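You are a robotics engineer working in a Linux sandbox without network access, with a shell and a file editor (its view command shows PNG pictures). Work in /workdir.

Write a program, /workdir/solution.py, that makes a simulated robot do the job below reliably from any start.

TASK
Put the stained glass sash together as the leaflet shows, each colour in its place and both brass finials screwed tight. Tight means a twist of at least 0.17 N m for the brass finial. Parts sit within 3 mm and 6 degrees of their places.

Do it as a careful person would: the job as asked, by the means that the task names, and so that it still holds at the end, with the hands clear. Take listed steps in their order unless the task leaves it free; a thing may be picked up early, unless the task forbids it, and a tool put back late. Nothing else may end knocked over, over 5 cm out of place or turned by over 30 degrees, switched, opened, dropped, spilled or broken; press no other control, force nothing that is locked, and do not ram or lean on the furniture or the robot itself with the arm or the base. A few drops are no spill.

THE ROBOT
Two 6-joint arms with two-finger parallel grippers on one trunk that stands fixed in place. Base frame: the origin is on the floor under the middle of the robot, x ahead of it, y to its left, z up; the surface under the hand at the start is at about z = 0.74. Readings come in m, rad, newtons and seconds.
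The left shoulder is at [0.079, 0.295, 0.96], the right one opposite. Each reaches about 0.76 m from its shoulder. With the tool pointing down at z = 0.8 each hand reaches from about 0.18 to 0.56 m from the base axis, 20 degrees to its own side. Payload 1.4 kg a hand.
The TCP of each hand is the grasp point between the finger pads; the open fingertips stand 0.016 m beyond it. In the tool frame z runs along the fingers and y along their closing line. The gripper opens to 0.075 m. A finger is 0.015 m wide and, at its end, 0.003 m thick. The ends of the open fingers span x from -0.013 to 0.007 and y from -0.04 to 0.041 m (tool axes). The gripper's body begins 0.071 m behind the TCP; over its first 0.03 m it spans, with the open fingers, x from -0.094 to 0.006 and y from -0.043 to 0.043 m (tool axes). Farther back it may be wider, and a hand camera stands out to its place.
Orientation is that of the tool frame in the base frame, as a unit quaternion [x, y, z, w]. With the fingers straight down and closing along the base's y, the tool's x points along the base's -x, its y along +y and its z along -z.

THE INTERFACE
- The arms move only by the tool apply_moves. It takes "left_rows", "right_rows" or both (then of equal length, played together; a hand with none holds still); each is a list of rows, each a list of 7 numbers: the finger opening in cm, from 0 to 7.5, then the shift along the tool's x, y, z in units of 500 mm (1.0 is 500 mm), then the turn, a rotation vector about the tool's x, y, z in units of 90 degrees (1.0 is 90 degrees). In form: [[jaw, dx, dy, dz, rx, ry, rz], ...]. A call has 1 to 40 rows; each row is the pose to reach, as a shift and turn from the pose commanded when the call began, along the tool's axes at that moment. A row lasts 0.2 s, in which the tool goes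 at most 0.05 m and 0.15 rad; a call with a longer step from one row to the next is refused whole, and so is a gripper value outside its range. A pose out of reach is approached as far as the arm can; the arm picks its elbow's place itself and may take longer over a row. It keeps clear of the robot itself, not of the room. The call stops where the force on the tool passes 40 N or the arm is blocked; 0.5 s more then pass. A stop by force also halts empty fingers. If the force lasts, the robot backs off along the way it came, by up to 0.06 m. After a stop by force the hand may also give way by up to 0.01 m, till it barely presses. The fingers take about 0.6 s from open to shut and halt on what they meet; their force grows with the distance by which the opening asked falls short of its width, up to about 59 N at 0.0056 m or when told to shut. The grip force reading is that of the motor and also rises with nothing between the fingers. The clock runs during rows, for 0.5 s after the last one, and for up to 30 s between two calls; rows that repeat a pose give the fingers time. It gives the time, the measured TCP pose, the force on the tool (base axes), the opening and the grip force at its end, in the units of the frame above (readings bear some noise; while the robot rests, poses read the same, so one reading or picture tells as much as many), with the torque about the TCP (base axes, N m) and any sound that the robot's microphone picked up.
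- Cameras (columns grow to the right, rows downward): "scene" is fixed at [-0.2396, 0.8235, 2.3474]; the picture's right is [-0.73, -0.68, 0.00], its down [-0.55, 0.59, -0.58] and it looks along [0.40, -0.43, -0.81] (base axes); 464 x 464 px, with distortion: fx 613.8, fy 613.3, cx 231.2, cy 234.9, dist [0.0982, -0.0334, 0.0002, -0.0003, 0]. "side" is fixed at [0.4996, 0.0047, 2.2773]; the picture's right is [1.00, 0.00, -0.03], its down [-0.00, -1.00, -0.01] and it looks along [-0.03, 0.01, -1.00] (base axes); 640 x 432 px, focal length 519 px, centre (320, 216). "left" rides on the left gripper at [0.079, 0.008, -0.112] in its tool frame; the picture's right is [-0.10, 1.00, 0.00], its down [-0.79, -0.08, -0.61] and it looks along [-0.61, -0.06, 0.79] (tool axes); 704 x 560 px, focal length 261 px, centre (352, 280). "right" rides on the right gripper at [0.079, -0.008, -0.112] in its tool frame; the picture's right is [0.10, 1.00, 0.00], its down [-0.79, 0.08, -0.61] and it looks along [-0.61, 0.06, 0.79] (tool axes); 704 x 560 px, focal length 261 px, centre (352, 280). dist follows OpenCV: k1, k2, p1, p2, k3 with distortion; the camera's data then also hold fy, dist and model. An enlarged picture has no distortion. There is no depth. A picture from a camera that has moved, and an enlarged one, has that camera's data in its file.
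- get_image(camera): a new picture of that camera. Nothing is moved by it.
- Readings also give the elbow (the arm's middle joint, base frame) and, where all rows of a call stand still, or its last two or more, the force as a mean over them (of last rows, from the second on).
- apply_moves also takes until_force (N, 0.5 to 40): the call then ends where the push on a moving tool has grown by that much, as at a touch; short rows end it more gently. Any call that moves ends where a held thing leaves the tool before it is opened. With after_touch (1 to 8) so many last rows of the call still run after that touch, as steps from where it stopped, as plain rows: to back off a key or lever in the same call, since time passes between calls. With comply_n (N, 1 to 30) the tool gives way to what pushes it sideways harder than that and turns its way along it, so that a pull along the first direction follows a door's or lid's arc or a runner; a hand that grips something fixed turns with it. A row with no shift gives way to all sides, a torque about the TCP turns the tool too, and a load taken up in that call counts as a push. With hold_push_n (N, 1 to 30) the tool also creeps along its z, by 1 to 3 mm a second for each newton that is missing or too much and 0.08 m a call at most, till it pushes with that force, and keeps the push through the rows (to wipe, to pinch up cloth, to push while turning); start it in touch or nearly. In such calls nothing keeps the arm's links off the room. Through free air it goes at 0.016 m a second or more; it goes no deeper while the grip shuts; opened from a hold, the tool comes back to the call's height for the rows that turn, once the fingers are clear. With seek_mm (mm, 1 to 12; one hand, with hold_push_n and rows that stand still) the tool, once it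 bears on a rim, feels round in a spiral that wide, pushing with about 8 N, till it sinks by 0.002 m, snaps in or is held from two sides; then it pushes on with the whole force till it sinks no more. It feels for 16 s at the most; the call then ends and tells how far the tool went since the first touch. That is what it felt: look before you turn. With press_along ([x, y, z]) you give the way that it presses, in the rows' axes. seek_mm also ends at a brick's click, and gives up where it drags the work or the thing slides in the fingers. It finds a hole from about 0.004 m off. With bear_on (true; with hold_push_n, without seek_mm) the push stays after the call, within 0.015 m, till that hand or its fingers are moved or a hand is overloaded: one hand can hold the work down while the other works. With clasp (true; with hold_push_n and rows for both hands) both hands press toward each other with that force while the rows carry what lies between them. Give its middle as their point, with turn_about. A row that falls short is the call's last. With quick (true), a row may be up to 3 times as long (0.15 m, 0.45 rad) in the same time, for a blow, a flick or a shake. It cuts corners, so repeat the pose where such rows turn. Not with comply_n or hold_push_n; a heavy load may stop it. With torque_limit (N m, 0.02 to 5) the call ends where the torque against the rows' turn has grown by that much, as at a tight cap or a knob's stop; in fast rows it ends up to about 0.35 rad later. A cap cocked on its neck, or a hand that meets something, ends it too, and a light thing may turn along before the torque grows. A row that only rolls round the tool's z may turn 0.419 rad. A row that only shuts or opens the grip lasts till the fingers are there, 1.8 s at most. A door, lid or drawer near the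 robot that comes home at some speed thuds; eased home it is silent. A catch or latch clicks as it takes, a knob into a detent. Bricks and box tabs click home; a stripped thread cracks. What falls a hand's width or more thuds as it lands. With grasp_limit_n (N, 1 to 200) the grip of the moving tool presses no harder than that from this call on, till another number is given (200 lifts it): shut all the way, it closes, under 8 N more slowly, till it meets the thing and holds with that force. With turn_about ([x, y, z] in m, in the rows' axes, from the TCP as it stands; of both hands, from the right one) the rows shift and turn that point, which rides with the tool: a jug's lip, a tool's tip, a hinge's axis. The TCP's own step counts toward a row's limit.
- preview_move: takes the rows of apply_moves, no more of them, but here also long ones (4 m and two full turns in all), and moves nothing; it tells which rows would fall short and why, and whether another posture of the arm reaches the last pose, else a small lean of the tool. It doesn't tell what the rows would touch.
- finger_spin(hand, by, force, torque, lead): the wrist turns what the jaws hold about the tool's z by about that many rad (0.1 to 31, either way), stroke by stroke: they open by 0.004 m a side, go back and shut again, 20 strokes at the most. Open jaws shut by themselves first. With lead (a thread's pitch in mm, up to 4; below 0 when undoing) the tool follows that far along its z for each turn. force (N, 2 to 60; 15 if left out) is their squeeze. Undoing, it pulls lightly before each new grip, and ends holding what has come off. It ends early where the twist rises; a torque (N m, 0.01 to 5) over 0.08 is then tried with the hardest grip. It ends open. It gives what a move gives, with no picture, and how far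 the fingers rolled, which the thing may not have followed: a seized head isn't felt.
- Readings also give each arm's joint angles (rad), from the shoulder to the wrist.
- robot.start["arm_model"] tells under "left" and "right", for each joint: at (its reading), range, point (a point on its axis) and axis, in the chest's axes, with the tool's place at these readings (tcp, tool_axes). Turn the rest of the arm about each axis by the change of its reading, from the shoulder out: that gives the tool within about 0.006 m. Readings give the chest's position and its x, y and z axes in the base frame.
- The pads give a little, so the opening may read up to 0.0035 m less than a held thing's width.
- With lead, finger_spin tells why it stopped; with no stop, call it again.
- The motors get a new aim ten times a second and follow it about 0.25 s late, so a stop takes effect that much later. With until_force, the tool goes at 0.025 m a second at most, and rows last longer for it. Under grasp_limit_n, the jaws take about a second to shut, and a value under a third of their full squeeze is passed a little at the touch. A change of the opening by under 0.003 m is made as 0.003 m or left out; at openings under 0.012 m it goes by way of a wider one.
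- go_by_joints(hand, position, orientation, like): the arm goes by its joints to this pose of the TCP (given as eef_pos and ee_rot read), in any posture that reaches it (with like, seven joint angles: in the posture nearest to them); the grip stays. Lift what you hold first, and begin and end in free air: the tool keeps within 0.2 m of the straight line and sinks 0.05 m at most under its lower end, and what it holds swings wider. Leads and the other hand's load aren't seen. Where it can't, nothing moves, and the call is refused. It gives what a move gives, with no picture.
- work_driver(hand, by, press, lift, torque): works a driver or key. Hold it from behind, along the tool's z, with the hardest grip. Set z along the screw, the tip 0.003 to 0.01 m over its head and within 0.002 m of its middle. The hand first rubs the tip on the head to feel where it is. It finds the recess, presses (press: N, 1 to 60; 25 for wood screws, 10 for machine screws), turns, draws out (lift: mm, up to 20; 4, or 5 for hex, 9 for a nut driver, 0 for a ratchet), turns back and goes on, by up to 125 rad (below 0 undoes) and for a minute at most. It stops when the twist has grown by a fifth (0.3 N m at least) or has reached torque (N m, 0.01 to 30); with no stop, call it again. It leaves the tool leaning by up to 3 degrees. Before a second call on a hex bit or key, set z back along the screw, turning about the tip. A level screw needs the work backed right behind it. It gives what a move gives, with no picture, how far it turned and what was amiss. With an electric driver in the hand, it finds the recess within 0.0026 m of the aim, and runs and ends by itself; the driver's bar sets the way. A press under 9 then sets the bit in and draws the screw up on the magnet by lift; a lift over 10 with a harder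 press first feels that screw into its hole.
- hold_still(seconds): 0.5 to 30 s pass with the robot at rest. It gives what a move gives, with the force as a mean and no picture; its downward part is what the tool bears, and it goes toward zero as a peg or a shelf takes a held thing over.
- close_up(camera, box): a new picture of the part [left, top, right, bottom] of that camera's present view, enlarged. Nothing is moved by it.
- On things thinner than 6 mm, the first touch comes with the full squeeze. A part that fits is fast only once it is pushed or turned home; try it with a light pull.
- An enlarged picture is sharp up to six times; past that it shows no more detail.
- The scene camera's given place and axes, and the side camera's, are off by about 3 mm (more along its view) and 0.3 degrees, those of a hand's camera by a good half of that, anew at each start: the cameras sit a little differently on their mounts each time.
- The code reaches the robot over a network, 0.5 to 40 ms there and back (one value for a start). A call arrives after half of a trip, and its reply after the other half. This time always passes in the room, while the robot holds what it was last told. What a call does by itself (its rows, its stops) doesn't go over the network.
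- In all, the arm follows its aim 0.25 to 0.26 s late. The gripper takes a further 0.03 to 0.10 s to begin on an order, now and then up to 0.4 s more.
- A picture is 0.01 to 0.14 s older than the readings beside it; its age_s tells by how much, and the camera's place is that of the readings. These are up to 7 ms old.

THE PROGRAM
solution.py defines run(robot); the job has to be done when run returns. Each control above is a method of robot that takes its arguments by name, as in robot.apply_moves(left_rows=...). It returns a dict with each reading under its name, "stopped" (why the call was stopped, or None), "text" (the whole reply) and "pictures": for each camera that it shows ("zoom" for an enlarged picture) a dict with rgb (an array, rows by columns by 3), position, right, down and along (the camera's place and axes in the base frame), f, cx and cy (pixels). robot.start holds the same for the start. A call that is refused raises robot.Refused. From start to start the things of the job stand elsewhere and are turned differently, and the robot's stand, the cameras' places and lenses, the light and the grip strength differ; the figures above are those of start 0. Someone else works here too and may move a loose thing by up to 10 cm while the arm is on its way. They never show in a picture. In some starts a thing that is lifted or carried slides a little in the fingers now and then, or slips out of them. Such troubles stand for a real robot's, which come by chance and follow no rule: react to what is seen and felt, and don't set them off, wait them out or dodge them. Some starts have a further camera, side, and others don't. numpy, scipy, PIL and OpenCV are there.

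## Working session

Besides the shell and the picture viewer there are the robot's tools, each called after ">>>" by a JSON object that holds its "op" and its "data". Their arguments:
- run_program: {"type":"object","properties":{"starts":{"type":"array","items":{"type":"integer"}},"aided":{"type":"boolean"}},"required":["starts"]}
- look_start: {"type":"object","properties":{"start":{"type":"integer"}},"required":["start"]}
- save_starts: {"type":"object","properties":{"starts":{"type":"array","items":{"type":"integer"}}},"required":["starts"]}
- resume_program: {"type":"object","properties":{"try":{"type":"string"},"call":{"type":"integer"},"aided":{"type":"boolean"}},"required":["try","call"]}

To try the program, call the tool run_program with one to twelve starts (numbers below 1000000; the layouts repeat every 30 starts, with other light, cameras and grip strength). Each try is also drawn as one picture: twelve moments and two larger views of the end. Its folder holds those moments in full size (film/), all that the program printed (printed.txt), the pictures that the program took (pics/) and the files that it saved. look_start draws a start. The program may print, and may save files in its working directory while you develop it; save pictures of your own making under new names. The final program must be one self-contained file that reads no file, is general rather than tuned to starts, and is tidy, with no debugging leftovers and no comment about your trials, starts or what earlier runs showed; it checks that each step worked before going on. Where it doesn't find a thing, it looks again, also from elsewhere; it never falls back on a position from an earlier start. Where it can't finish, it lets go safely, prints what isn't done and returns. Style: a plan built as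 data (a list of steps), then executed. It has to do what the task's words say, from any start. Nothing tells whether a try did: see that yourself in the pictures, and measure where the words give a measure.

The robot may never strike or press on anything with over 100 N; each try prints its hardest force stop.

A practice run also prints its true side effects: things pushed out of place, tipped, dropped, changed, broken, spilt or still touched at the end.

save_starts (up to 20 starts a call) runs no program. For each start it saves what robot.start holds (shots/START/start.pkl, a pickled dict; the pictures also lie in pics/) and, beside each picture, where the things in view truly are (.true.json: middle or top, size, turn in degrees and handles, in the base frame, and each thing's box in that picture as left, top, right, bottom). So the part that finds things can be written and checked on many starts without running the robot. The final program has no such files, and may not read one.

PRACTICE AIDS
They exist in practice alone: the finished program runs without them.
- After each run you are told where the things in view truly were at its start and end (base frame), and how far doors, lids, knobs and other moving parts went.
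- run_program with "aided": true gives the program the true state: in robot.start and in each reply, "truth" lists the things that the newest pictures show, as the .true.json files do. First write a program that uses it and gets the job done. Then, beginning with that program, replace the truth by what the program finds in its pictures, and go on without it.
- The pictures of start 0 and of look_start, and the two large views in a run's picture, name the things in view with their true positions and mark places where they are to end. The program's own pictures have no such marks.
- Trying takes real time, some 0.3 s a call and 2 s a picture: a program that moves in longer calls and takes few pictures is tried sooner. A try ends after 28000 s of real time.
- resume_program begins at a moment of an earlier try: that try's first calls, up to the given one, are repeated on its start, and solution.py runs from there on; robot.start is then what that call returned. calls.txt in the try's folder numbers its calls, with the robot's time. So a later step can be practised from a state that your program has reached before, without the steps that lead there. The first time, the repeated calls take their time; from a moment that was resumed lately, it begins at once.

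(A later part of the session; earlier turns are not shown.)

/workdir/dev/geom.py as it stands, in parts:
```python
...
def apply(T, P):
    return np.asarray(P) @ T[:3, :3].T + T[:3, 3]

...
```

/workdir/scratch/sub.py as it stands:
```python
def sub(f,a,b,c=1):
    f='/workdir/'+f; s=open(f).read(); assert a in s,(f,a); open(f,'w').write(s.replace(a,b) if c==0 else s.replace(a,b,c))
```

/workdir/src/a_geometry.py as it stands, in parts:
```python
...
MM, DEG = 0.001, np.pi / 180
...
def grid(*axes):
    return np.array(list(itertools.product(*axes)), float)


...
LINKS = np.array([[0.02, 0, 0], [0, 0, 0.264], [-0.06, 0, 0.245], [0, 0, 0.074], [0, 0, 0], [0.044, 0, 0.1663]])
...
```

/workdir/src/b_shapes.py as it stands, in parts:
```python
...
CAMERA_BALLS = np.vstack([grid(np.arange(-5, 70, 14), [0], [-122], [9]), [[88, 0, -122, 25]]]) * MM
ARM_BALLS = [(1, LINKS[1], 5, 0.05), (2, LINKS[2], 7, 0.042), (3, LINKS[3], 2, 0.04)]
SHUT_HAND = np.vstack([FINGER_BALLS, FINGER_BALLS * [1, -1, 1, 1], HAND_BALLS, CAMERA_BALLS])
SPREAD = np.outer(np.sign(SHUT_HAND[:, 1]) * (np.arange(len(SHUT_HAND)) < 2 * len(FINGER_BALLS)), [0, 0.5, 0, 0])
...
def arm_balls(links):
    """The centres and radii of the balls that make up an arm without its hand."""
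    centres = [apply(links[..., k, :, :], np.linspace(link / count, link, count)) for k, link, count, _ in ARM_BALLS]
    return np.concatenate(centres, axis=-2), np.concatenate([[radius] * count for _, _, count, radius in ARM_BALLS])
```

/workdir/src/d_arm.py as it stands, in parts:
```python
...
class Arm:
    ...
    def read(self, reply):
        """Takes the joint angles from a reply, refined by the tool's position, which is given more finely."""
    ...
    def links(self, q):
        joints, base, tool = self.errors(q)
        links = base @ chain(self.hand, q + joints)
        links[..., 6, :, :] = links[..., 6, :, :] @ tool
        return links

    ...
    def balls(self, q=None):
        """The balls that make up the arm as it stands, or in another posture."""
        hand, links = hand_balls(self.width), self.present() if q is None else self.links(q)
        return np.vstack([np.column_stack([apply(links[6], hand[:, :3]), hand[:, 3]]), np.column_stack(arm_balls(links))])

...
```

```bash
cd /workdir && cat src/k_*.py src/l_*.py
```

```text
# ---------------------------------------------------------------------------------------------------------------------
# Handling: taking a part, setting it down, setting it into a seat, and screwing a finial down.

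PECKS = np.array([[0, 0], [0, 0], [0.7, 0], [-0.7, 0], [0, 0.6], [0, -0.6], [1.4, 0], [-1.4, 0]]) * MM
EMPTY, STROKE_OPENING = 1.2 * MM, 36 * MM
RUNNING_GRIP, RUNNING_TWIST, FINAL_GRIP, FINAL_TWIST = 25, 0.22, 45, 0.27


def squared(body, local, grasp):
    """The pose that a body takes in the hand when the fingers press it square and into their middle."""
    across = local[1, :3]
    if body.kind == "finial" and abs(across[2]) < 0.8:
        across = unit(across * [1, 1, 0])
    else:
        across = np.sign(across) * (np.abs(across) == np.abs(across).max())
    point, axis = apply(local, [grasp.points])[0], np.cross(local[:3, :3] @ across, Y)
    return shift(point * [1, 0, 1]) @ turn(unit(axis), np.arcsin(np.linalg.norm(axis))) @ shift(-point) @ local


def backed_off(tool, length):
    return shift(length * way_out(tool)) @ tool


class Fitting:
    """A part on its way into its seat in a holder; the twist tells which way round it goes in."""

    def __init__(self, step, arm, part, holder, twist):
        self.step, self.arm, self.part, self.holder, self.twist = step, arm, part, holder, twist
        self.entry, self.inside, self.lever = step.entry * MM, step.inside * MM, max(0.03, part.shape.box[:, 0].max())

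    def seat(self, height=0.0):
        return self.holder.pose() @ seat_of(self.step, height) @ self.twist

    def tool(self, height, aside=(0, 0)):
        return self.seat(height) @ shift([*aside, 0]) @ inverse(self.part.relative())

    def foot(self):
        return self.part.relative()[:3, 3]

    def height(self):
        return (inverse(self.seat()) @ self.part.pose())[2, 3]

    def release(self):
        """The height down to which the hand can follow the part."""
        grasp, fall = self.twist @ inverse(self.part.relative()), self.step.fall * MM
        return fall and min(lowest_heights(self.step, grasp[None], self.arm.width + 3 * MM)[0], fall)

    def spots(self):
        """The places to look at closely, each as the corners of a box."""
        length = self.part.shape.box[:, 0].max()
        boxes = [span(0.02, x * MM) for x in (-STUD_X, STUD_X)] if self.step.kind == "head rail" else [(-length, length)]
        return [apply(self.seat(self.entry), grid(xs, span(0.02), (-0.005, 0.02))) for xs in boxes]


class Worker(Surveyor):
    def __init__(self, robot):
        super().__init__(robot)
        self.frame = self.missing[0][0]
        self.planner, self.origins, self.whereabouts = Planner(self.scene, self.frame), {}, {}

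    def settle(self, arm, target, point=FINGERTIP, within=0.7 * MM, yaw_weight=0.04):
        """Steers till a point of the tool is over its place."""
        for _ in range(4):
            miss, twist = arm.miss(target, point), as_twist(target @ inverse(arm.pose()))[3:]
            if np.linalg.norm(miss * [1, 1, 0.25]) < within and np.linalg.norm(twist * [0.04, 0.04, yaw_weight]) < within:
                break
            arm.steer(target, point, yaw_weight)

    def take(self, way):
        """Closes a hand on a body, looking at it on the way."""
        arm, body, grasp = way.arm, way.body, way.grasp
        if min(hand_gaps(arm, arm.q[None], opening, self.scene.poses())[0] for opening in (0, grasp.openings)) < 8 * MM:
            self.travel(arm, REST)
        arm.jaw = arm.width = grasp.openings
        self.travel(arm, arm.solve(backed_off(body.pose() @ grasp.poses, 0.045), margin=0.7))
        for length in (0.016, 0):
            expected = inverse(arm.pose()) @ body.pose() @ grasp.poses
            self.locate([body], [arm], [apply(body.pose(), grasp.points + grid(*[span(min(0.12, 2 * body.shape.radius))] * 3))])
            surprise = as_twist(inverse(arm.pose() @ expected) @ body.pose() @ grasp.poses)
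            if np.linalg.norm(surprise * np.repeat([1, 0.05], 3)) > 8 * MM + length / 2:
                raise Trouble(f"the {body} stands a little elsewhere")
            arm.glide(backed_off(body.pose() @ grasp.poses, length))
        self.settle(arm, body.pose() @ grasp.poses, within=1.2 * MM)
        self.origins.setdefault(body, (body.carrier, body.relative()))
        if body.kind == "rack":
            arm.grip(grasp.widths - 2.5 * MM * (not grasp.rough), 12)
        else:
            arm.grip(0)
        if not -3 * MM < arm.width - grasp.widths < 3 * MM + 8 * MM * grasp.rough or arm.width < EMPTY:
            arm.grip(grasp.openings)
            raise Lost(body)
        self.whereabouts[body] = [(body.carrier, body.relative())]
        local = inverse(arm.pose()) @ body.pose()
        body.put(arm, local if slides(body, grasp) else squared(body, local, grasp), doubt(0.3, 0.3))
        unsettle(body, 4 if grasp.rough else 1.5)
        if not slides(body, grasp):
            arm.burden = [(5, LINKS[5] + apply(body.relative(), [body.shape.centre])[0], MASSES[body.kind.split()[-1]])]

    def let_go(self, arm, opening):
        arm.burden = []
        arm.follow([arm.q], 0.01, learn=False)
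        arm.grip(opening)

    def set_down(self, arm, tool, opening):
        """Lowers what a hand holds onto the table, lets go, and looks where it has come to rest."""
        body, tool = self.scene.held(arm), shift(-1.5 * MM * Z) @ tool
        arm.glide(tool, 0.006, learn=False)
        arm.steer(tool, FINGERTIP, learn=False)
        T = at_rest(body.kind, body.pose())
        self.let_go(arm, opening)
        body.put(None, T, table_doubt(T, 2, 2))
        self.whereabouts.pop(body)
        self.withdraw(arm, way_out(arm.pose()))
        self.locate([body], [arm], leeway=1)

    def carry(self, way):
        """Takes a body and sets it down on the table."""
        arm, body, grasp = way.arm, way.body, way.grasp
        level = body.kind in LEVEL_LOADS
        path = self.planner.level_path(arm, body, grasp, self.scene.poses(), way.goal) if level else None
        if level and path is None:
            raise Trouble(f"there is no free way for the {body}")
        if arm_gaps(arm, arm.solve(way.goal @ grasp.poses, margin=0)[None], arm.other.balls())[0] < ARMS_APART + 0.08:
            self.travel(arm.other, REST)
        self.take(way)
        tool = way.goal @ (grasp.poses if level or grasp.rough else inverse(body.relative()))
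        if level:
            arm.glide(path[0] @ grasp.poses, 0.006, learn=False)
            arm.trace(path @ grasp.poses, 0.008, learn=False)
        else:
            arm.glide(shift(0.012 * Z) @ arm.pose())
            self.travel(arm, arm.solve(shift(0.02 * Z) @ tool, margin=0.5))
            if not grasp.rough:
                self.locate([body], [arm])
                tool = way.goal @ inverse(body.relative())
        self.set_down(arm, tool, grasp.openings)

    def align(self, fitting, eyes, height):
        """Brings the part over its entry, by eye."""
        arm = fitting.arm
        for _ in range(3):
            self.settle(arm, fitting.tool(height), fitting.foot(), 0.6 * MM, fitting.lever)
            foreseen = fitting.tool(height)
            self.locate([fitting.part, fitting.holder], eyes, fitting.spots(), leeway=0.5)
            if np.linalg.norm(apply(inverse(foreseen) @ fitting.tool(height), [fitting.foot()]) - fitting.foot()) < 1.2 * MM:
                break

    def enter(self, fitting, start, aside, pushes):
        """Lowers the part in short steps till it is inside; where it sticks, pushes and wiggles it. Tells whether it got in."""
        arm, foot, stalls = fitting.arm, fitting.foot(), 0
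        self.settle(arm, fitting.tool(start, aside), foot, 0.4 * MM, fitting.lever)
        while fitting.height() > fitting.inside:
            before = fitting.height()
            caught = before < fitting.entry - 2 * MM
            if stalls < 2:
                arm.steer(fitting.tool(before - (3.5 + 2 * stalls) * MM, aside), foot, fitting.lever, learn=False)
            elif stalls < 4 and pushes or stalls < 6 and caught:
                arm.press(-min(3 * stalls - 2, 7) * Z + caught * (-1) ** stalls * min(stalls, 4) * fitting.seat()[:3, 0], foot)
            else:
                return False
            stalls = 0 if before - fitting.height() > (1 if stalls < 2 else 2.5) * MM else stalls + 1
        return True

    def lower(self, fitting):
        """Lowers the part as far as the hand can follow it. Tells whether it got deep enough to be let go."""
        arm, end = fitting.arm, fitting.release()
        for _ in range(6):
            before = fitting.height()
            if before < end + 1.5 * MM:
                break
            arm.glide(fitting.tool(max(end, before - 0.04)), 0.007, learn=False)
            if before - fitting.height() < 1 * MM:
                arm.press(-6 * Z, fitting.foot())
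                if before - fitting.height() < 2 * MM:
                    break
        return fitting.height() < max(end + 4 * MM, 0.7 * fitting.entry)

    def insert(self, fitting):
        """Brings a held part to its seat, watched by the other hand's camera, and lets it go in there. Gives the watching hands."""
        arm, part, holder = fitting.arm, fitting.part, fitting.holder
        self.travel(arm, arm.solve(fitting.tool(fitting.entry + 0.022), margin=0.5))
        busy = arm.solve(np.array([fitting.tool(fitting.entry), fitting.tool(fitting.release())]), margin=0)
        eyes = [arm] + self.watch(arm.other, np.vstack(fitting.spots()), busy, arm.pose()[:3, 1])
        self.locate([part, holder], eyes, [corners(part, holder)])
        self.align(fitting, eyes, fitting.entry + (15 if fitting.step.fall or fitting.entry > 0.06 else 7) * MM)
        self.whereabouts[part].insert(0, (holder, seat_of(fitting.step) @ fitting.twist))
        start = fitting.entry + 3 * MM
        for attempt, aside in enumerate(PECKS):
            if self.enter(fitting, start, aside, attempt > 1) and self.lower(fitting):
                break
            start = min(fitting.entry, fitting.height() + 2 * MM) + 3 * MM
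            arm.glide(fitting.tool(start + 2 * MM), 0.005, learn=False)
            self.locate([part, holder], eyes, fitting.spots(), leeway=1)
        else:
            raise Trouble(f"the {part} doesn't go in")
        self.let_go(arm, arm.width + 13 * MM)
        part.put(*self.whereabouts.pop(part)[0], doubt([0.5, 0.5, 3], 0.7))
        self.withdraw(arm, Z)
        return eyes

    def twist(self, arm, tools, grip, pace, torque):
        """Grips a finial, turns it through these poses and lets go. Tells whether the torque was reached on the way."""
        self.settle(arm, tools[0], within=1 * MM)
        arm.grip(0, grip)
        if abs(arm.width - 24 * MM) > 3 * MM:
            raise Trouble("the fingers didn't close on the finial")
        try:
            arm.trace(shift(-1 * MM * Z) @ tools[1:], pace, learn=False, torque_limit=torque)
        except Stopped:
            pass
        reason = arm.reply["stopped"] or ""
        arm.grip(STROKE_OPENING)
        return "torque grew" in reason

    def screw(self, step, finial):
        """Runs a finial down its stud in strokes; once it stops on the head rail, tightens it with a slow, firm one."""
        arm, angles = max(((arm, stroke_angles(arm, self.frame.pose() @ seat_of(step))) for arm in self.arms), key=lambda pair: len(pair[1]))
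        if len(angles) < 10:
            raise Trouble("no hand reaches the finial")
        fitting = Fitting(step._replace(z=RAIL_SURFACE), arm, finial, self.frame, np.eye(4))
        turns = turn(Z, angles) @ FINIAL_GRASP
        arm.jaw = arm.width = STROKE_OPENING
        self.travel(arm, arm.solve(fitting.seat(0.035) @ turns[0], margin=0.5))
        eyes = [arm] + self.watch(arm.other, fitting.spots()[0], arm.solve(fitting.seat() @ turns[::6], margin=0), arm.pose()[:3, 0])
        self.locate([finial, self.frame], eyes, fitting.spots(), leeway=1.5)
        arm.glide(fitting.seat(fitting.height()) @ turns[0])
        stops = 0
        for _ in range(1000 // len(angles)):
            height = fitting.height()
            tools = fitting.seat(height) @ turns
            if stops and height < stops * 0.7 * MM:
                if self.twist(arm, tools[:6], FINAL_GRIP, 0.004, FINAL_TWIST):
                    return self.withdraw(arm, Z)
                stops = 0
            else:
                stops = stops + 1 if self.twist(arm, tools, RUNNING_GRIP, 0.04, RUNNING_TWIST) or height < -0.1 * MM else 0
            reached = np.argmax(np.trace(inverse(arm.pose()) @ tools, axis1=1, axis2=2))
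            arm.trace(tools[reached::-1], 0.09, quick=True)
            finial.loosen(doubt([0, 0, 1], 0))
            self.locate([finial, self.frame], eyes, fitting.spots(), leeway=1)
        raise Trouble("the finial doesn't get tight")


# ---------------------------------------------------------------------------------------------------------------------
# The job: its tasks, what is done when one of them fails, and the plan.

Task = namedtuple("Task", "words action arguments")
ATTEMPTS = 8


class Builder(Worker):
    def __init__(self, robot):
        super().__init__(robot)
        self.site, self.seated = np.eye(4), {}

    def open_steps(self):
        return [step for step in STEPS if step not in self.seated]

    def prepare(self):
        """Brings the frame to where the hands reach its seats, and the parts to where they can be taken. Where a rough grasp
        leaves a thing isn't known beforehand, so the rest is then planned anew."""
        for _ in range(8):
            self.site, moves = self.planner.best_preparation(self.open_steps(), self.site)
            for move in moves:
                self.carry(move)
                if move.grasp.rough:
                    break
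            else:
                return

    def fetch(self, step):
        """The way to take a step's part and set it in; where there is none, things are moved first."""
        for _ in range(3):
            standing = self.scene.poses()
            parts = [part for other, part in self.planner.jobs(self.open_steps(), standing) if other.kind == step.kind]
            way = next(filter(None, (self.planner.fitting(step, part, standing) for part in parts)), None)
            if way:
                return way
            self.prepare()
        raise Trouble(f"no hand can bring a {step.kind} to its seat")

    def offset(self, step):
        """How far a step's part is from its seat, and by how much it leans."""
        T = inverse(seat_of(step)) @ self.seated[step].relative()
        return T[:3, 3], np.arccos(min(1, T[2, 2]))

    def install(self, step):
        """Sets a part into the frame and sees that it sits there."""
        if step in self.seated and self.seated[step].carrier is self.frame:
            eyes = self.watch_any(self.seated[step])
        else:
            self.seated.pop(step, None)
            way = self.fetch(step)
            lift = lift_of(way.body)
            self.take(way)
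            way.arm.glide(shift(lift * Z) @ way.arm.pose(), 0.008, learn=False)
            self.seated[step] = way.body
            eyes = self.insert(Fitting(step, way.arm, way.body, self.frame, way.goal))
        part = self.seated[step]
        self.locate([part], eyes, leeway=1.5)
        way, lean = self.offset(step)
        if np.linalg.norm(way * [1, 1, 0]) > 2.5 * MM or way[2] > 2.5 * MM or lean > 5 * DEG:
            raise Trouble(f"the {part} doesn't sit in its place")

    def tighten(self, step):
        self.screw(step, self.seated[step])

    def put_back(self, rack):
        """Slides a rack back to where it stood, in stages if need be."""
        home = self.origins[rack][1]
        x, y, yaw = grid(*[np.arange(-0.03, 0.031, 0.006)] * 2, (0, -0.2, 0.2)).T
        order = np.argsort(np.hypot(x, y) + 0.03 * np.abs(yaw))
        goals = (home @ shift(np.column_stack([x, y, 0 * x])) @ turn(Z, yaw))[order[np.hypot(x, y)[order] < 0.031]]
        for _ in range(4):
            away, standing = as_twist(inverse(home) @ rack.pose()), self.scene.poses()
            if np.linalg.norm(away[:3]) < 0.04 and abs(away[5]) < 24 * DEG:
                return
            way = self.planner.carrying(rack, standing, goals) or self.planner.carrying(rack, standing, between(home, rack.pose(), 8)[:5])
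            if way:
                self.carry(way)
        raise Trouble("the rack isn't back in its place")

    def tidy(self):
        for rack in [body for body in self.origins if body.kind == "rack"]:
            self.put_back(rack)
        for arm in self.arms:
            self.travel(arm, REST)

    def watch_any(self, body):
        """Brings the cameras of the free hands to where they see a body."""
        return [eye for arm in self.arms if not self.scene.held(arm) for eye in self.watch(arm, corners(body))]

    def put_away(self, arm, body):
        """Gets rid of what a hand holds: back into its holder, or onto the table."""
        holder, local = self.whereabouts[body][-1]
        if body.kind in LEVEL_LOADS:
            return self.set_down(arm, at_rest(body.kind, body.pose()) @ inverse(body.relative()), arm.width + 16 * MM)
        self.extract(arm, body)
        if holder:
            self.insert(Fitting(Step(body.kind, 0, 0, 15, 7, 0), arm, body, holder, local))
        else:
            self.travel(arm, arm.solve(shift(0.02 * Z) @ local @ inverse(body.relative()), margin=0.3))
            self.set_down(arm, local @ inverse(body.relative()), arm.width + 16 * MM)

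    def extract(self, arm, body):
        """Lifts a held part straight up till it is free."""
        lifts = shift(np.arange(0.005, 0.17, 0.005)[:, None] * Z)
        free = gaps(apply(lifts @ body.pose(), body.shape.skin), 0, self.scene.poses([body])) > 8 * MM
        arm.trace((lifts @ arm.pose())[:free.argmax() + 1], 0.008, learn=False)

    def refind(self, body, places):
        """Looks for a body in the places where it may be, and failing that all over the table."""
        for carrier, local in places:
            body.put(carrier, local, doubt(1, 1) if carrier else table_doubt(local, 1, 1))
            eyes = self.watch_any(body)
            try:
                if eyes:
                    return self.locate([body], eyes, leeway=1.5, needed=PROVEN / SEEN_WELL)
            except Lost:
                pass
        self.lose(body)

    def recover(self, trouble):
        """Empties and frees the hands, and finds again what has been moved or dropped."""
        lost = {}
        if isinstance(trouble, Lost) and not isinstance(trouble.body.carrier, Arm):
            lost = {body: [(body.carrier, body.relative())] for body in (trouble.body.carrier, trouble.body) if body}
        for arm in self.arms:
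            body = self.scene.held(arm)
            if body:
                if body.kind != "rack":
                    arm.grip(0)
                if arm.width > EMPTY:
                    self.put_away(arm, body)
                    continue
                arm.burden, lost[body] = [], self.whereabouts.pop(body)
                body.put(*lost[body][-1], doubt(1, 1))
            if hand_gaps(arm, arm.q[None], 0, self.scene.poses())[0] < 0.012:
                arm.grip(max(arm.jaw, arm.width + 10 * MM * (arm.jaw == 0)))
                self.withdraw(arm, way_out(arm.pose()))
        for body, places in lost.items():
            if body in self.scene.bodies:
                self.refind(body, places)
        self.look_round(0, True)

    def achieve(self, task):
        """Tries a task, and again after each failure has been dealt with. Tells whether it got done."""
        trouble = None
        for attempt in range(ATTEMPTS):
            try:
                if trouble:
                    self.recover(trouble)
                self.planner.variety = 0.4 * attempt
                task.action(self, *task.arguments)
                return True
            except (Trouble, ValueError, IndexError) as failure:
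                trouble = failure
                print(f"Couldn't {task.words} yet: {trouble}.")
        return False

    def give_up(self):
        """Lets go of what is still held and clears the hands, as far as that can be done safely."""
        self.missing = []
        self.achieve(Task("empty the hands", Builder.recover, [None]))
        self.achieve(PLAN[-1])


PLAN = [
    Task("find the parts", Builder.survey, []),
    Task("bring the frame and the parts in reach", Builder.prepare, []),
    *[Task(f"set in the {step.kind} at {step.x} mm", Builder.install, [step]) for step in STEPS if step.kind != "finial"],
    *[Task(f"{words} the finial at {step.x} mm", action, [step]) for step in STEPS if step.kind == "finial"
      for words, action in (("put on", Builder.install), ("tighten", Builder.tighten))],
    Task("put the racks back and clear the hands", Builder.tidy, []),
]


def run(robot):
    builder = Builder(robot)
    for number, task in enumerate(PLAN):
        if not builder.achieve(task):
            builder.give_up()
            print("Not done:", "; ".join(task.words for task in PLAN[number:]))
            return
    print("The sash is put together and both finials are tight.")
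```

```bash
cd /workdir && cat dev/trace.py dev/full.py dev/devlib.py dev/mock.py; for f in m1 p1 p2 lib3 sub c6 c8; do echo "#### $f"; cat scratch/$f.py; done; cat scratch/lg.sh; ls runs; ls runs/023_start94 | head -30
```

```text
import io,traceback,functools
LOG=open('log.txt','w') if 'Stub' not in globals() else sys.stdout
SAVE_OVERLAYS=False
class Counted:
    def __init__(s,robot,n=0): s.__dict__.update(robot=robot,n=n,start=robot.start,Refused=robot.Refused,t=0,last=None)
    def __getattr__(s,name):
        f=getattr(s.robot,name)
        def call(**k):
            s.n+=1; w=time.time(); r=f(**k); s.t=r.get('t',s.t); s.last=r; a=STATS.setdefault(name,[0,0,0]); a[0]+=1; a[1]+=round(time.time()-w,2); a[2]+=len(k.get('left_rows') or k.get('right_rows') or [])
            txt=r.get('text','')
            extra=[l for l in txt.split('\n') if not l.startswith(('t:','left_','right_','chest ')) and l.strip() and 'joints allow' not in l] if name not in ('get_image','close_up') else []
            if extra: log('   !',name,' | '.join(extra)[:400])
            return r
        return call
STATS={}; ROBOT=[None]; T0=time.time()
def log(*a): print('[%d %.0fs w%.0f]'%(ROBOT[0].n,ROBOT[0].t,time.time()-T0),*a,file=LOG,flush=True)
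class Pk(pickle.Pickler):
    def persistent_id(s,o):
        if o is ROBOT[0]: return 'robot'
        if isinstance(o,np.ndarray) and o.dtype==np.uint8 and o.ndim==3: return ('png',cv2.imencode('.jpg',o,[cv2.IMWRITE_JPEG_QUALITY,97])[1].tobytes())
        if isinstance(o,Shape): return 'shape:'+next(k for k,v in SHAPES.items() if v is o)
        if isinstance(o,type) and globals().get(o.__name__) is o: return 'class:'+o.__name__
class Upk(pickle.Unpickler):
    def persistent_load(s,p): return cv2.imdecode(np.frombuffer(p[1],np.uint8),1) if p[0]=='png' else ROBOT[0] if p=='robot' else SHAPES[p[6:]] if p[:6]=='shape:' else globals()[p[6:]]
def dump(obj,name):
    try: Pk(open(name,'wb')).dump(obj)
    except Exception as e: log('dump failed',repr(e))
def load(name): return Upk(open(name,'rb')).load()
def wrap(cls,name):
    def deco(f):
        old=getattr(cls,name); setattr(cls,name,lambda s,*a,**k: f(old,s,*a,**k)); return f
    return deco
FITS=[]; _fit=fit
def fit(scene,views,bodies,**k):
    r=_fit(scene,views,bodies,**k); FITS.append((views,r)); return r
def in_seat(fitting): return tw(inverse(fitting.seat())@fitting.part.pose())
@wrap(Hands,'locate')
def _(old,s,bodies,arms,*a,**k):
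    FITS.clear(); before=[b.pose() for b in bodies]; rel=[b.relative() for b in bodies]; ok=False
    saved=s.scene.save()
    try: r=old(s,bodies,arms,*a,**k); ok=True; return r
    finally:
        log('  look' if ok else '  LOST',''.join(a.hand[0] for a in arms),'; '.join('%s %s d%s'%(b,'/'.join('%.2f'%r.get(b,-1) for _,r in FITS),tw(inverse(T)@b.relative()).round(1)) for b,T in zip(bodies,rel)))
        if FITS and (SAVE_OVERLAYS or not ok):
            for i,v in enumerate(FITS[0][0]): overlay(s.scene,v,'o%04d_%d.jpg'%(ROBOT[0].n,i))
        if FITS and (SAVE_OVERLAYS or not ok): dump((s.scene,saved,bodies,FITS[0][0]),'loc_%04d.pkl'%ROBOT[0].n)
@wrap(Worker,'take')
def _(old,s,way):
    log('take',way.body,way.arm,'grasp',tw(way.grasp.poses).round(0),'rough' if way.grasp.rough else '','at',way.body.centre().round(3)*100); old(s,way); log('  width %.1f force %.0f'%(way.arm.width*1000,way.arm.reply[way.arm.hand+'_gripper_force']))
@wrap(Worker,'settle')
def _(old,s,arm,target,point=FINGERTIP,*a,**k):
    n=ROBOT[0].n; m=arm.miss(target,point); old(s,arm,target,point,*a,**k); log('  settle',ROBOT[0].n-n,m*1000,'->',arm.miss(target,point)*1000,tw(target@inverse(arm.pose()))[3:])
def traced(name):
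    @wrap(Worker,name)
    def _(old,s,fitting,*a,**k):
        saved={n:getattr(Arm,n) for n in ('steer','press','glide')}; tr=[]
        for n,f in saved.items(): setattr(Arm,n,lambda a_,*b,f=f,n=n,**c: (f(a_,*b,**c),tr.append(('' if n=='steer' else n[0].upper())+'(%.1f %.1f %.1f)'%tuple(in_seat(fitting)[:3])))[0])
        r=None
        try: r=old(s,fitting,*a,**k); return r
        finally:
            for n,f in saved.items(): setattr(Arm,n,f)
            log('  '+name,r,' '.join(tr),in_seat(fitting)[3:].round(1))
traced('enter'); traced('lower')
def wrench(arm): return 'F',np.round(arm.reply[arm.hand+'_wrist_force'],1),'T',np.round(arm.reply[arm.hand+'_wrist_torque'],2)
@wrap(Worker,'twist')
def _(old,s,arm,tools,grip,*a):
    r=old(s,arm,tools,grip,*a); log('  twist',grip,r,'h %.1f'%((tools[0][2,3]-s.frame.pose()[2,3])/MM-183-20),'off',tw(inverse(tools[0])@arm.pose())[[0,1,2,5]].round(1)); return r
@wrap(Surveyor,'prove')
def _(old,s,t,v,T):
    r=old(s,t,v,T); b=t.group[0]
    if r or SAVE_OVERLAYS: log('  prove',b,r,(T[:2,3]*100).round(0),'/'.join('%.0f'%(100*FITS[-1][1].get(x,0)) for x in t.group))
    FITS.clear(); return r
@wrap(Surveyor,'overview')
def _(old,s,arm):
    r=old(s,arm); log(' overview',arm,'%.2f'%np.median(list(FITS[-1][1].values()) or [0]),[str(g[0]) for g in s.missing]); overlay(s.scene,r[0],'v%04d.jpg'%ROBOT[0].n); FITS.clear(); return r
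def xy(T): return '(%.0f,%.0f,%.0f)'%(T[0,3]*100,T[1,3]*100,np.degrees(np.arctan2(T[1,1],T[0,1]))-90)
def moves_text(moves): return ' '.join(f"{m.body.kind[:3]}{m.arm.hand[0].upper()}{'~'*int(m.grasp.rough)}{'!'*int(m.body.kind=='frame' and m.grasp.widths<.025)}" for m in moves)
@wrap(Planner,'preparation')
def _(old,s,site,*a):
    t=time.process_time(); r=old(s,site,*a); log('site',xy(site),'bad',r[1],'%.0fs'%(time.process_time()-t),moves_text(r[0])); return r
@wrap(Worker,'carry')
def _(old,s,way): log('CARRY',way.body,'to',xy(way.goal)); old(s,way); log('  down at',xy(way.body.pose()))

RESUME=None; UPTO=99
_print=print; NOTES=[]
def print(*a,**k):
    if k: return _print(*a,**k)
    log('###',*a); e=sys.exc_info()[1]
    if e is not None:
        tb=traceback.extract_tb(e.__traceback__); log('    at',' > '.join(f.name for f in tb if f.name not in('_','<lambda>','achieve')))
        if not isinstance(e,Trouble): log(traceback.format_exc())
        if not isinstance(e,(Trouble,)) or len(NOTES)>=14: raise KeyboardInterrupt
        NOTES.append('%d:%s'%(ROBOT[0].n,str(e)[:60])); dump(BUILDER[0],'fail_%04d.pkl'%ROBOT[0].n)
BUILDER=[None]
def run(robot):
    ROBOT[0]=robot=Counted(robot)
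    if RESUME: W=load(RESUME); robot.n=int(RESUME[-8:-4])
    else: W=Builder(robot); W.done=0
    BUILDER[0]=W
    try:
        while W.done<min(UPTO,len(PLAN)):
            dump(W,'state_%04d.pkl'%robot.n); log('TASK',W.done,PLAN[W.done].words)
            if not W.achieve(PLAN[W.done]): W.give_up(); break
            W.done+=1
        dump(W,'state_%04d.pkl'%robot.n)
    except (Exception,KeyboardInterrupt) as e: log(traceback.format_exc()); NOTES.append(repr(e.__context__ or e)[:80])
    log('END',W.done,STATS,'cpu',time.process_time()); _print('done',W.done,'of',len(PLAN),'troubles',len(NOTES),NOTES[:2])
import pickle,time,json,glob,os,sys
np.set_printoptions(precision=2, suppress=True, linewidth=200)
def from_truth(scene,things):
    th={(t['name'],tuple(t['centre'])):t for t in things}
    racks=[]
    for t in th.values():
        T=shift([*t['centre'][:2],TABLE_Z])@turn(Z,t['yaw']*DEG)
        k={'sash frame':'frame','cross bar':'cross bar','head rail':'head rail','yellow pane':'rack','brass finial':'finial'}.get(t['name'])
        if k=='finial': T=T@shift([-.016,0,.012])@turn(Y,np.pi/2)
        if k: scene.add(k,None,T,table_doubt(T,1,1 if k!='finial' else 5))
    U=[t for t in th.values() if t['name']=='upright bar']
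    T=shift([*np.mean([t['centre'][:2] for t in U],0),TABLE_Z])@turn(Z,U[0]['yaw']*DEG); blk=scene.add('block',None,T,table_doubt(T,1,1))
    for s in (-1,1): scene.add('upright',blk,shift([0,s*.035,.006]),doubt([.5,.5,.2],[.5,.5,1]))
    for t in th.values():
        if t['name'].endswith(' pane'):
            r=min(scene.all('rack'),key=lambda r:np.linalg.norm(r.centre()-t['centre'])); y=apply(inverse(r.pose()),[t['centre']])[0,1]
            scene.add(t['name'],r,shift([0,round(y/.06)*.06,.006]),doubt([1,.4,.2],[1.5,.1,.5]))
def overlay(scene,view,name=None,bodies=None):
    im=np.clip(255*(view.rgb/255)**0.8,0,255).astype(np.uint8).copy()
    for b in bodies or scene.bodies:
        o=Outline(view,b,scene,True)
        if len(o.rows)<3: continue
        o.probe(FINEST); o.evidence(np.zeros(6))
        for p,w,sg in zip(o.pixels,o.weights,o.signed): cv2.circle(im,(int(p[0]*16),int(p[1]*16)),12,((0,255,0) if sg else (0,255,255)) if w>.25 else (255,0,255),-1,cv2.LINE_AA,4)
    if name: cv2.imwrite(name,im[...,::-1],[cv2.IMWRITE_JPEG_QUALITY,88] if name.endswith('jpg') else [])
    return im
def tw(T): t=as_twist(T); return np.r_[t[:3]/MM,t[3:]/DEG]
def plan_view(worlds,name,marks=()):
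    ims=[]
    for title,world in worlds:
        im=np.full((420,620,3),255,np.uint8); P=lambda p:np.int32(np.c_[310-p[:,1]*500,420-(p[:,0]-.05)*500])
        for h in SIDE: cv2.circle(im,tuple(map(int,P(arm_base(h)[None])[0])),int(.53*500),(200,200,200),1)
        for b,T in world.items():
            c=tuple(map(int,COLOURS[b.shape.material][::-1])) if isinstance(b,Body) else (200,200,200)
            for h in b.shape.hulls: cv2.polylines(im,[cv2.convexHull(P(apply(T,h.points)))],True,(255,0,255) if b in marks else c,1)
        cv2.putText(im,title,(5,15),0,.5,(0,0,0)); ims.append(im)
    while len(ims)%3: ims.append(ims[0]*0)
    cv2.imwrite(name,np.vstack([np.hstack(ims[i:i+3]) for i in range(0,len(ims),3)]))
class Mock:
    class Refused(Exception): pass
    def __init__(s,n):
        s.start=pickle.load(open(f'/workdir/shots/{n}/start.pkl','rb')); s.start['truth']=things(n)
        s.q={h:np.delete(s.start[h+'_joint angles'],2) for h in SIDE}; s.w={h:.075 for h in SIDE}; s.calls=0; s.rows=0; s.pics=0; s.width_of=lambda h:0.02
    def reply(s,**k):
        s.calls+=1; r=dict(stopped=None,text='',t=0,**k)
        for h in SIDE:
            r[h+'_joint angles']=np.insert(s.q[h],2,0).tolist(); r[h+'_eef_pos']=chain(h,s.q[h])[6,:3,3].tolist(); r[h+'_grip_width']=s.w[h]
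            r[h+'_gripper_force']=0; r[h+'_mean force']=r[h+'_wrist_force']=r[h+'_wrist_torque']=[0,0,0]
        return r
    def apply_moves(s,left_rows=None,right_rows=None,**k):
        for h,rows in (('left',left_rows),('right',right_rows)):
            if rows is None: continue
            assert 1<=len(rows)<=40; T0=chain(h,s.q[h])[6]; P=T0; s.rows+=len(rows)
            for r in rows:
                assert 0<=r[0]<=7.5
                T=T0@as_pose(np.array(r[1:])*np.repeat([.5,np.pi/2],3)); d=as_twist(inverse(P)@T); P=T
                d=d/(3 if k.get("quick") else 1); assert np.linalg.norm(d[:3])<=.05 and (np.linalg.norm(d[3:])<=.15 or np.linalg.norm(d[3:5])<1e-3 and abs(d[5])<.419),d
            s.q[h]=joints_for(h,T); assert not np.isnan(s.q[h]).any(); s.w[h]=r[0]/100 if r[0]>0 else s.width_of(h)
        return s.reply()
    def go_by_joints(s,hand,position,orientation,like): s.q[hand]=joints_for(hand,pose(position,Rotation.from_quat(orientation))); return s.reply()
    def hold_still(s,seconds): return s.reply()
    def finger_spin(s,**k): r=s.reply(); r['stopped']='tight'; return r
    def get_image(s,camera): s.pics+=1; return s.reply(pictures={camera:s.start['pictures'][camera]})
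    def close_up(s,camera,box): s.pics+=1; return s.reply(pictures={'zoom':s.start['pictures'][camera]})
def fit(scene,views,bodies,**k): return {b:.6 for b in bodies}
def overlay(*a,**k): pass
FRICTION*=1e-3
#### m1
exec(open('/workdir/scratch/lib2.py').read()); os.makedirs('/tmp/mock',exist_ok=True); os.chdir('/tmp/mock')
for f in ['/workdir/dev/mock.py','/workdir/dev/trace.py','/workdir/dev/full.py']: exec(compile(open(f).read(),f,'exec'))
def dump(*a): pass
@wrap(Worker,'take')
def _(old,s,way): m.width_of=lambda h: float(way.grasp.widths); old(s,way)
@wrap(Worker,'twist')
def _(old,s,arm,*a): m.width_of=lambda h:.024; old(s,arm,*a); return True
def survey(s):
    from_truth(s.scene,things(START)); s.missing=[]; s.frame=s.planner.frame=s.scene.all('frame')[0]
    for a in s.arms: s.travel(a,REST)
PLAN[0]=PLAN[0]._replace(action=survey)
for START in map(int,sys.argv[1:]):
    m=Mock(START); NOTES.clear(); t=time.time(); run(m); _print('RESULT',START,m.calls,m.rows,m.pics,'%.0fs'%(time.time()-t))
#### p1
exec(open('/workdir/scratch/lib3.py').read())
falls={}
def log(*a): print(s,*a,flush=True)
for s in map(int,sys.argv[1:]):
    sc=Scene(Stub(s)); from_truth(sc,things(s)); P=Planner(sc,sc.all('frame')[0]); P.falls=falls
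    P.best_preparation(STEPS,np.eye(4))
#### p2
exec(open('/workdir/scratch/lib3.py').read())
falls={}; worlds=[]; marks=[]
def log(*a): print(s,*a,flush=True)
for s in map(int,sys.argv[1:]):
    sc=Scene(Stub(s)); from_truth(sc,things(s)); P=Planner(sc,sc.all('frame')[0]); P.falls=falls; now=sc.poses()
    site=next(x for x in P.sites(now) if P.serves(x,STEPS)); jobs=P.jobs(STEPS,now); moves,bad=P.preparation(site,jobs,now)
    tg,res=P.targets(site,jobs,now); print('  targets',[(str(b),xy(T)) for b,T in tg.items()])
    for m in moves: now=moved(now,m.body,site if m.body is P.frame else m.goal)
    later=dict(now)
    for step,part in jobs:
        if not P.fitting(step,part,later): marks.append(part); print('  stuck',step.kind,step.x,xy(now[part]))
        later[part]=site@seat_of(step)
    worlds.append((str(s),{**res,**now}))
plan_view(worlds,'/tmp/m.png',marks)
#### lib3
exec(open('/workdir/scratch/lib2.py').read()); os.makedirs('/tmp/mock',exist_ok=True); os.chdir('/tmp/mock')
exec(compile(open('/workdir/dev/trace.py').read(),'trace','exec'))
class Dummy: n=0;t=0
ROBOT[0]=Dummy()
#### sub
def sub(f,a,b,c=1):
    f='/workdir/'+f; s=open(f).read(); assert a in s,(f,a); open(f,'w').write(s.replace(a,b) if c==0 else s.replace(a,b,c))
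#### c6
exec(open('/workdir/scratch/lib4.py').read())
ims=[]
for s in (99,):
  for sh in pickle.load(open(f'/workdir/runs/024_start{s}/armshots.pkl','rb')):
    p=unpack(sh['pic'])['pictures']['right']; im=np.clip(255*(p['rgb']/255)**0.55,0,255).astype(np.uint8)[...,::-1].copy(); k=2
    def P(x):
        l=apply(inverse(sh['cam']),x); return l[:,:2]/l[:,2:]*p['f']+[p['cx'],p['cy']],l[:,2]
    im=cv2.resize(im,None,fx=k,fy=k,interpolation=2)
    c,r=arm_balls(sh['links']); h=hand_balls(sh['width']); h=h[h[:,3]>.015]
    c=np.vstack([c,apply(sh['links'][6],h[:,:3])]); r=np.r_[r,h[:,3]]
    m=np.zeros(im.shape[:2],np.uint8)
    for (u,v),d,rr in zip(*P(c),r):
        if d>.05: cv2.circle(m,(int(u*k),int(v*k)),int(rr*p['f']/d*k),1,-1)
    cv2.drawContours(im,cv2.findContours(m,cv2.RETR_LIST,cv2.CHAIN_APPROX_NONE)[0],-1,(0,255,0),1)
    for j,col in ((3,(0,0,255)),):
        T=sh['links'][4]@shift([0,0,0]); T3=sh['links'][3]
        pts=T[:3,3]+np.outer(np.arange(-10,11,2)*.01,T3[:3,0])
        for i,(u,v) in enumerate(P(pts)[0]): cv2.circle(im,(int(u*k),int(v*k)),3,(0,0,255) if i<5 else (255,0,0) if i>5 else (0,255,255),-1)
    u,v=(P(sh['links'][4][None,:3,3])[0][0]*k).astype(int); im=cv2.getRectSubPix(im,(600,560),(float(u),float(v))); ims.append(im)
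cv2.imwrite('/tmp/m.png',np.vstack([np.hstack(ims[:3]),np.hstack(ims[3:6])]))
#### c8
exec(open('/workdir/scratch/lib5.py').read())
for s in map(int,sys.argv[1:]):
    R=Replay(s); W=Worker(R); t=time.time(); hist=[]
    for i in range(len(R.views)):
        a=R.go(W,i); k=R.v['k']
        if i<8 or W.missing and k<8: W.look_for_missing(a,False); hist.append(len(W.missing))
        elif k>=8:
            if k==8 and a.hand=='left':
                e=errors(W,R); print(s,hist,[g[0].kind for g in W.missing],'err mean %.0f max %.0f'%(e.mean(),e.max()),'pics',R.pics,'%.0fs'%(time.time()-t)); [print('   ',calib(b)) for b in W.arms]
            sv=W.scene.save(); T=a.pose(); v=W.picture(a.camera); W.scene.filter.fade(a.drift,1,np.diag(doubt(8,1.2)**2))
            r=fit(W.scene,[v],W.scene.bodies); d=tw(inverse(T)@a.pose()); W.scene.restore(sv)
            print('    extra',k,a.hand[0],'%.2f'%np.median(list(r.values()) or [0]),'%.1f mm %.2f deg'%(np.linalg.norm(d[:3]),np.linalg.norm(d[3:])),end='\n' if a.hand=='right' and k%2 else '')
#!/bin/sh
# usage: lg.sh run [from] [to]
grep -v -e '^  File' -e '^    [a-zA-Z~^]' -e '^     ' -e 'joints allow a turn.*]$' /workdir/runs/$1*/log.txt | cut -c1-${W:-230} | awk -F'[][ ]' -v a=${2:-0} -v b=${3:-99999} '{n=($2+0>0)?$2+0:n} n>=a && n<=b'
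003_start1
004_start0
005_start0
006_start0
007_start15
007_start20
008_start4
009_start0
010_start0
011_start7
012_start7
013_start7
014_start7
015_start7
016_start7
017_start7
018_start7
019_start7
020_start31
020_start32
020_start33
020_start35
020_start36
020_start38
020_start39
020_start41
020_start43
020_start46
021_start60
021_start61
021_start62
021_start64
021_start65
021_start67
021_start68
021_start69
022_start0
022_start1
023_start101
023_start102
023_start106
023_start110
023_start113
023_start117
023_start90
023_start94
023_start95
023_start96
023_start98
023_start99
024_start100
024_start113
024_start116
024_start90
024_start93
024_start99
calls.txt
fail_0262.pkl
film.png
log.txt
printed.txt
solution.py
state_0000.pkl
state_0051.pkl
state_0157.pkl
state_0185.pkl
state_0215.pkl
state_0262.pkl
state_0264.pkl
v0003.jpg
v0024.jpg
v0030.jpg
v0036.jpg
v0038.jpg
v0044.jpg
v0048.jpg
v0051.jpg
```

```bash
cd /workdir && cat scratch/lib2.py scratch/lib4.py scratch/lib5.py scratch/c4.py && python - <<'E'
exec(open('scratch/sub.py').read())
sub('src/b_shapes.py','''ARM_BALLS = [(1, LINKS[1], 5, 0.05), (2, LINKS[2], 7, 0.042), (3, LINKS[3], 2, 0.04)]
''','''ARM_BALLS = {1: grid([0], [0], np.linspace(53, 264, 5), [50]) * MM,
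             2: np.vstack([[-30, 0, 0, 45], grid([-60], [0], np.linspace(30, 245, 7), [38])]) * MM,
             3: np.array([[0, 0, 37, 40], [0, 0, 74, 40], [-45, 0, 40, 30], [-70, 0, 72, 45]]) * MM}
''')
sub('src/b_shapes.py','''    centres = [apply(links[..., k, :, :], np.linspace(link / count, link, count)) for k, link, count, _ in ARM_BALLS]
    return np.concatenate(centres, axis=-2), np.concatenate([[radius] * count for _, _, count, radius in ARM_BALLS])
''','''    centres = [apply(links[..., k, :, :], balls[:, :3]) for k, balls in ARM_BALLS.items()]
    return np.concatenate(centres, axis=-2), np.concatenate([balls[:, 3] for balls in ARM_BALLS.values()])
''')
E
OMP_NUM_THREADS=1 python scratch/c6.py
```

```text
import glob
for f in sorted(glob.glob('/workdir/src/[a-y]_*.py'))+['/workdir/dev/devlib.py']: exec(compile(open(f).read(),f,'exec'))
class Stub:
    def __init__(s,n): s.start=pickle.load(open(f'/workdir/shots/{n}/start.pkl','rb'))
def things(n): return [t for f in glob.glob(f'/workdir/shots/{n}/pics/*.true.json') for t in json.load(open(f))['things']]
exec(open('/workdir/scratch/lib2.py').read())
def unpack(r):
    r=dict(r); r['pictures']={k:{**p,'rgb':cv2.imdecode(np.frombuffer(p['rgb'],np.uint8),1)} for k,p in r['pictures'].items()}; return r
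class Replay:
    def __init__(s,n):
        d=pickle.load(open(glob.glob(f'/workdir/runs/*_start{n}/survey.pkl')[0],'rb')); s.start=unpack(d['start']); s.views=d['views']; s.pics=0
        s.things=[t for t in things(n%30)]
    def go(s,W,i):
        s.v=v=s.views[i]; s.mosaic=None
        for a,q,sl in zip(W.arms,v['q'],v['slack']):
            r={a.hand+'_joint angles':np.insert(q,2,0),a.hand+'_eef_pos':chain(a.hand,q)[6,:3,3],a.hand+'_grip_width':.075}; a.read(r); a.slack=sl
        return W.arms[v['hand']=='right']
    def get_image(s,camera): s.pics+=1; return unpack(s.v['whole'])
    def close_up(s,camera,box):
        s.pics+=1; p=unpack(s.v['whole'])['pictures'][camera]
        if s.mosaic is None:
            T=[unpack(t)['pictures']['zoom']['rgb'] for t in s.v['tiles']]; s.mosaic=np.vstack([np.hstack(T[:2]),np.hstack(T[2:])]) if T else cv2.resize(p['rgb'],None,fx=2,fy=2,interpolation=2)
        k=min(2.5,704/(box[2]-box[0])); box=[np.clip((box[0]+box[2])/2-352/k,0,704-704/k),np.clip((box[1]+box[3])/2-280/k,0,560-560/k)]; im=cv2.warpAffine(s.mosaic,np.array([[2/k,0,2*box[0]+1/k-.5],[0,2/k,2*box[1]+1/k-.5]]),(704,560),flags=cv2.INTER_CUBIC|cv2.WARP_INVERSE_MAP)
        return dict(pictures=dict(zoom={**p,'rgb':im,'f':p['f']*k,'cx':(p['cx']-box[0])*k,'cy':(p['cy']-box[1])*k}))
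STARTS=[32,33,36,38,39,41,43,46]
exec(open('/workdir/scratch/lib4.py').read())
class Exact:
    class Refused(Exception): pass
    def __init__(s,n):
        d=pickle.load(open(f'/workdir/runs/024_start{n}/exact.pkl','rb')); s.start=unpack(d['start']); s.calls=d['calls']; s.i=0
    def __getattr__(s,name):
        def call(**k):
            n,kk,r=s.calls[s.i]; s.i+=1; assert n==name,(n,name); return unpack(r)
        return call
def calib(a):
    F=a.filter; m=F.mean[a.places]; sd=np.sqrt(np.diag(F.covariance))[a.places]
    return f'{a.hand[0]} off {np.round(m[:6]*1000)} ±{np.round(sd[:6]*1000)} base {np.round(m[18:21]*1000)} tool {np.round(m[21:24]*1000)} {np.round(m[24:]/DEG,1)} drift {np.round(F.mean[a.drift]/DRIFT_DOUBT,1)} chi {np.sum((m/np.maximum(ARM_DOUBT,1e-9))**2):.0f}'
NEW=[90,113,99,100,116,93]
def errors(W,R):
    out=[]
    for b in W.scene.bodies:
        nm={'frame':'sash frame','upright':'upright bar','finial':'brass finial'}.get(b.kind,b.kind)
        c=[t for t in R.things if t['name']==nm]
        if c: out.append(min(np.linalg.norm(b.centre()[:2]-t['centre'][:2]) for t in c)*1000)
    return np.array(out)
exec(open('/workdir/scratch/lib3.py').read())
np.set_printoptions(precision=2)
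for f in sys.argv[1:]:
    W=load('/workdir/runs/'+f); sc=W.scene; print(f)
    for a in W.arms:
        held=sc.held(a)
        print(' ',a,'q',a.q,'tcp',a.pose()[:3,3],'dir',a.pose()[:3,2],'w',round(a.width*1000),held,'hand gap %.1f'%(1000*hand_gaps(a,a.q[None],a.width,sc.poses([held] if held else []))[0]),'arm gap %.0f'%(1000*arm_gaps(a,a.q[None],a.other.balls())[0]),'rest arm gap %.0f'%(1000*arm_gaps(a,REST[None],a.other.balls())[0]))
```

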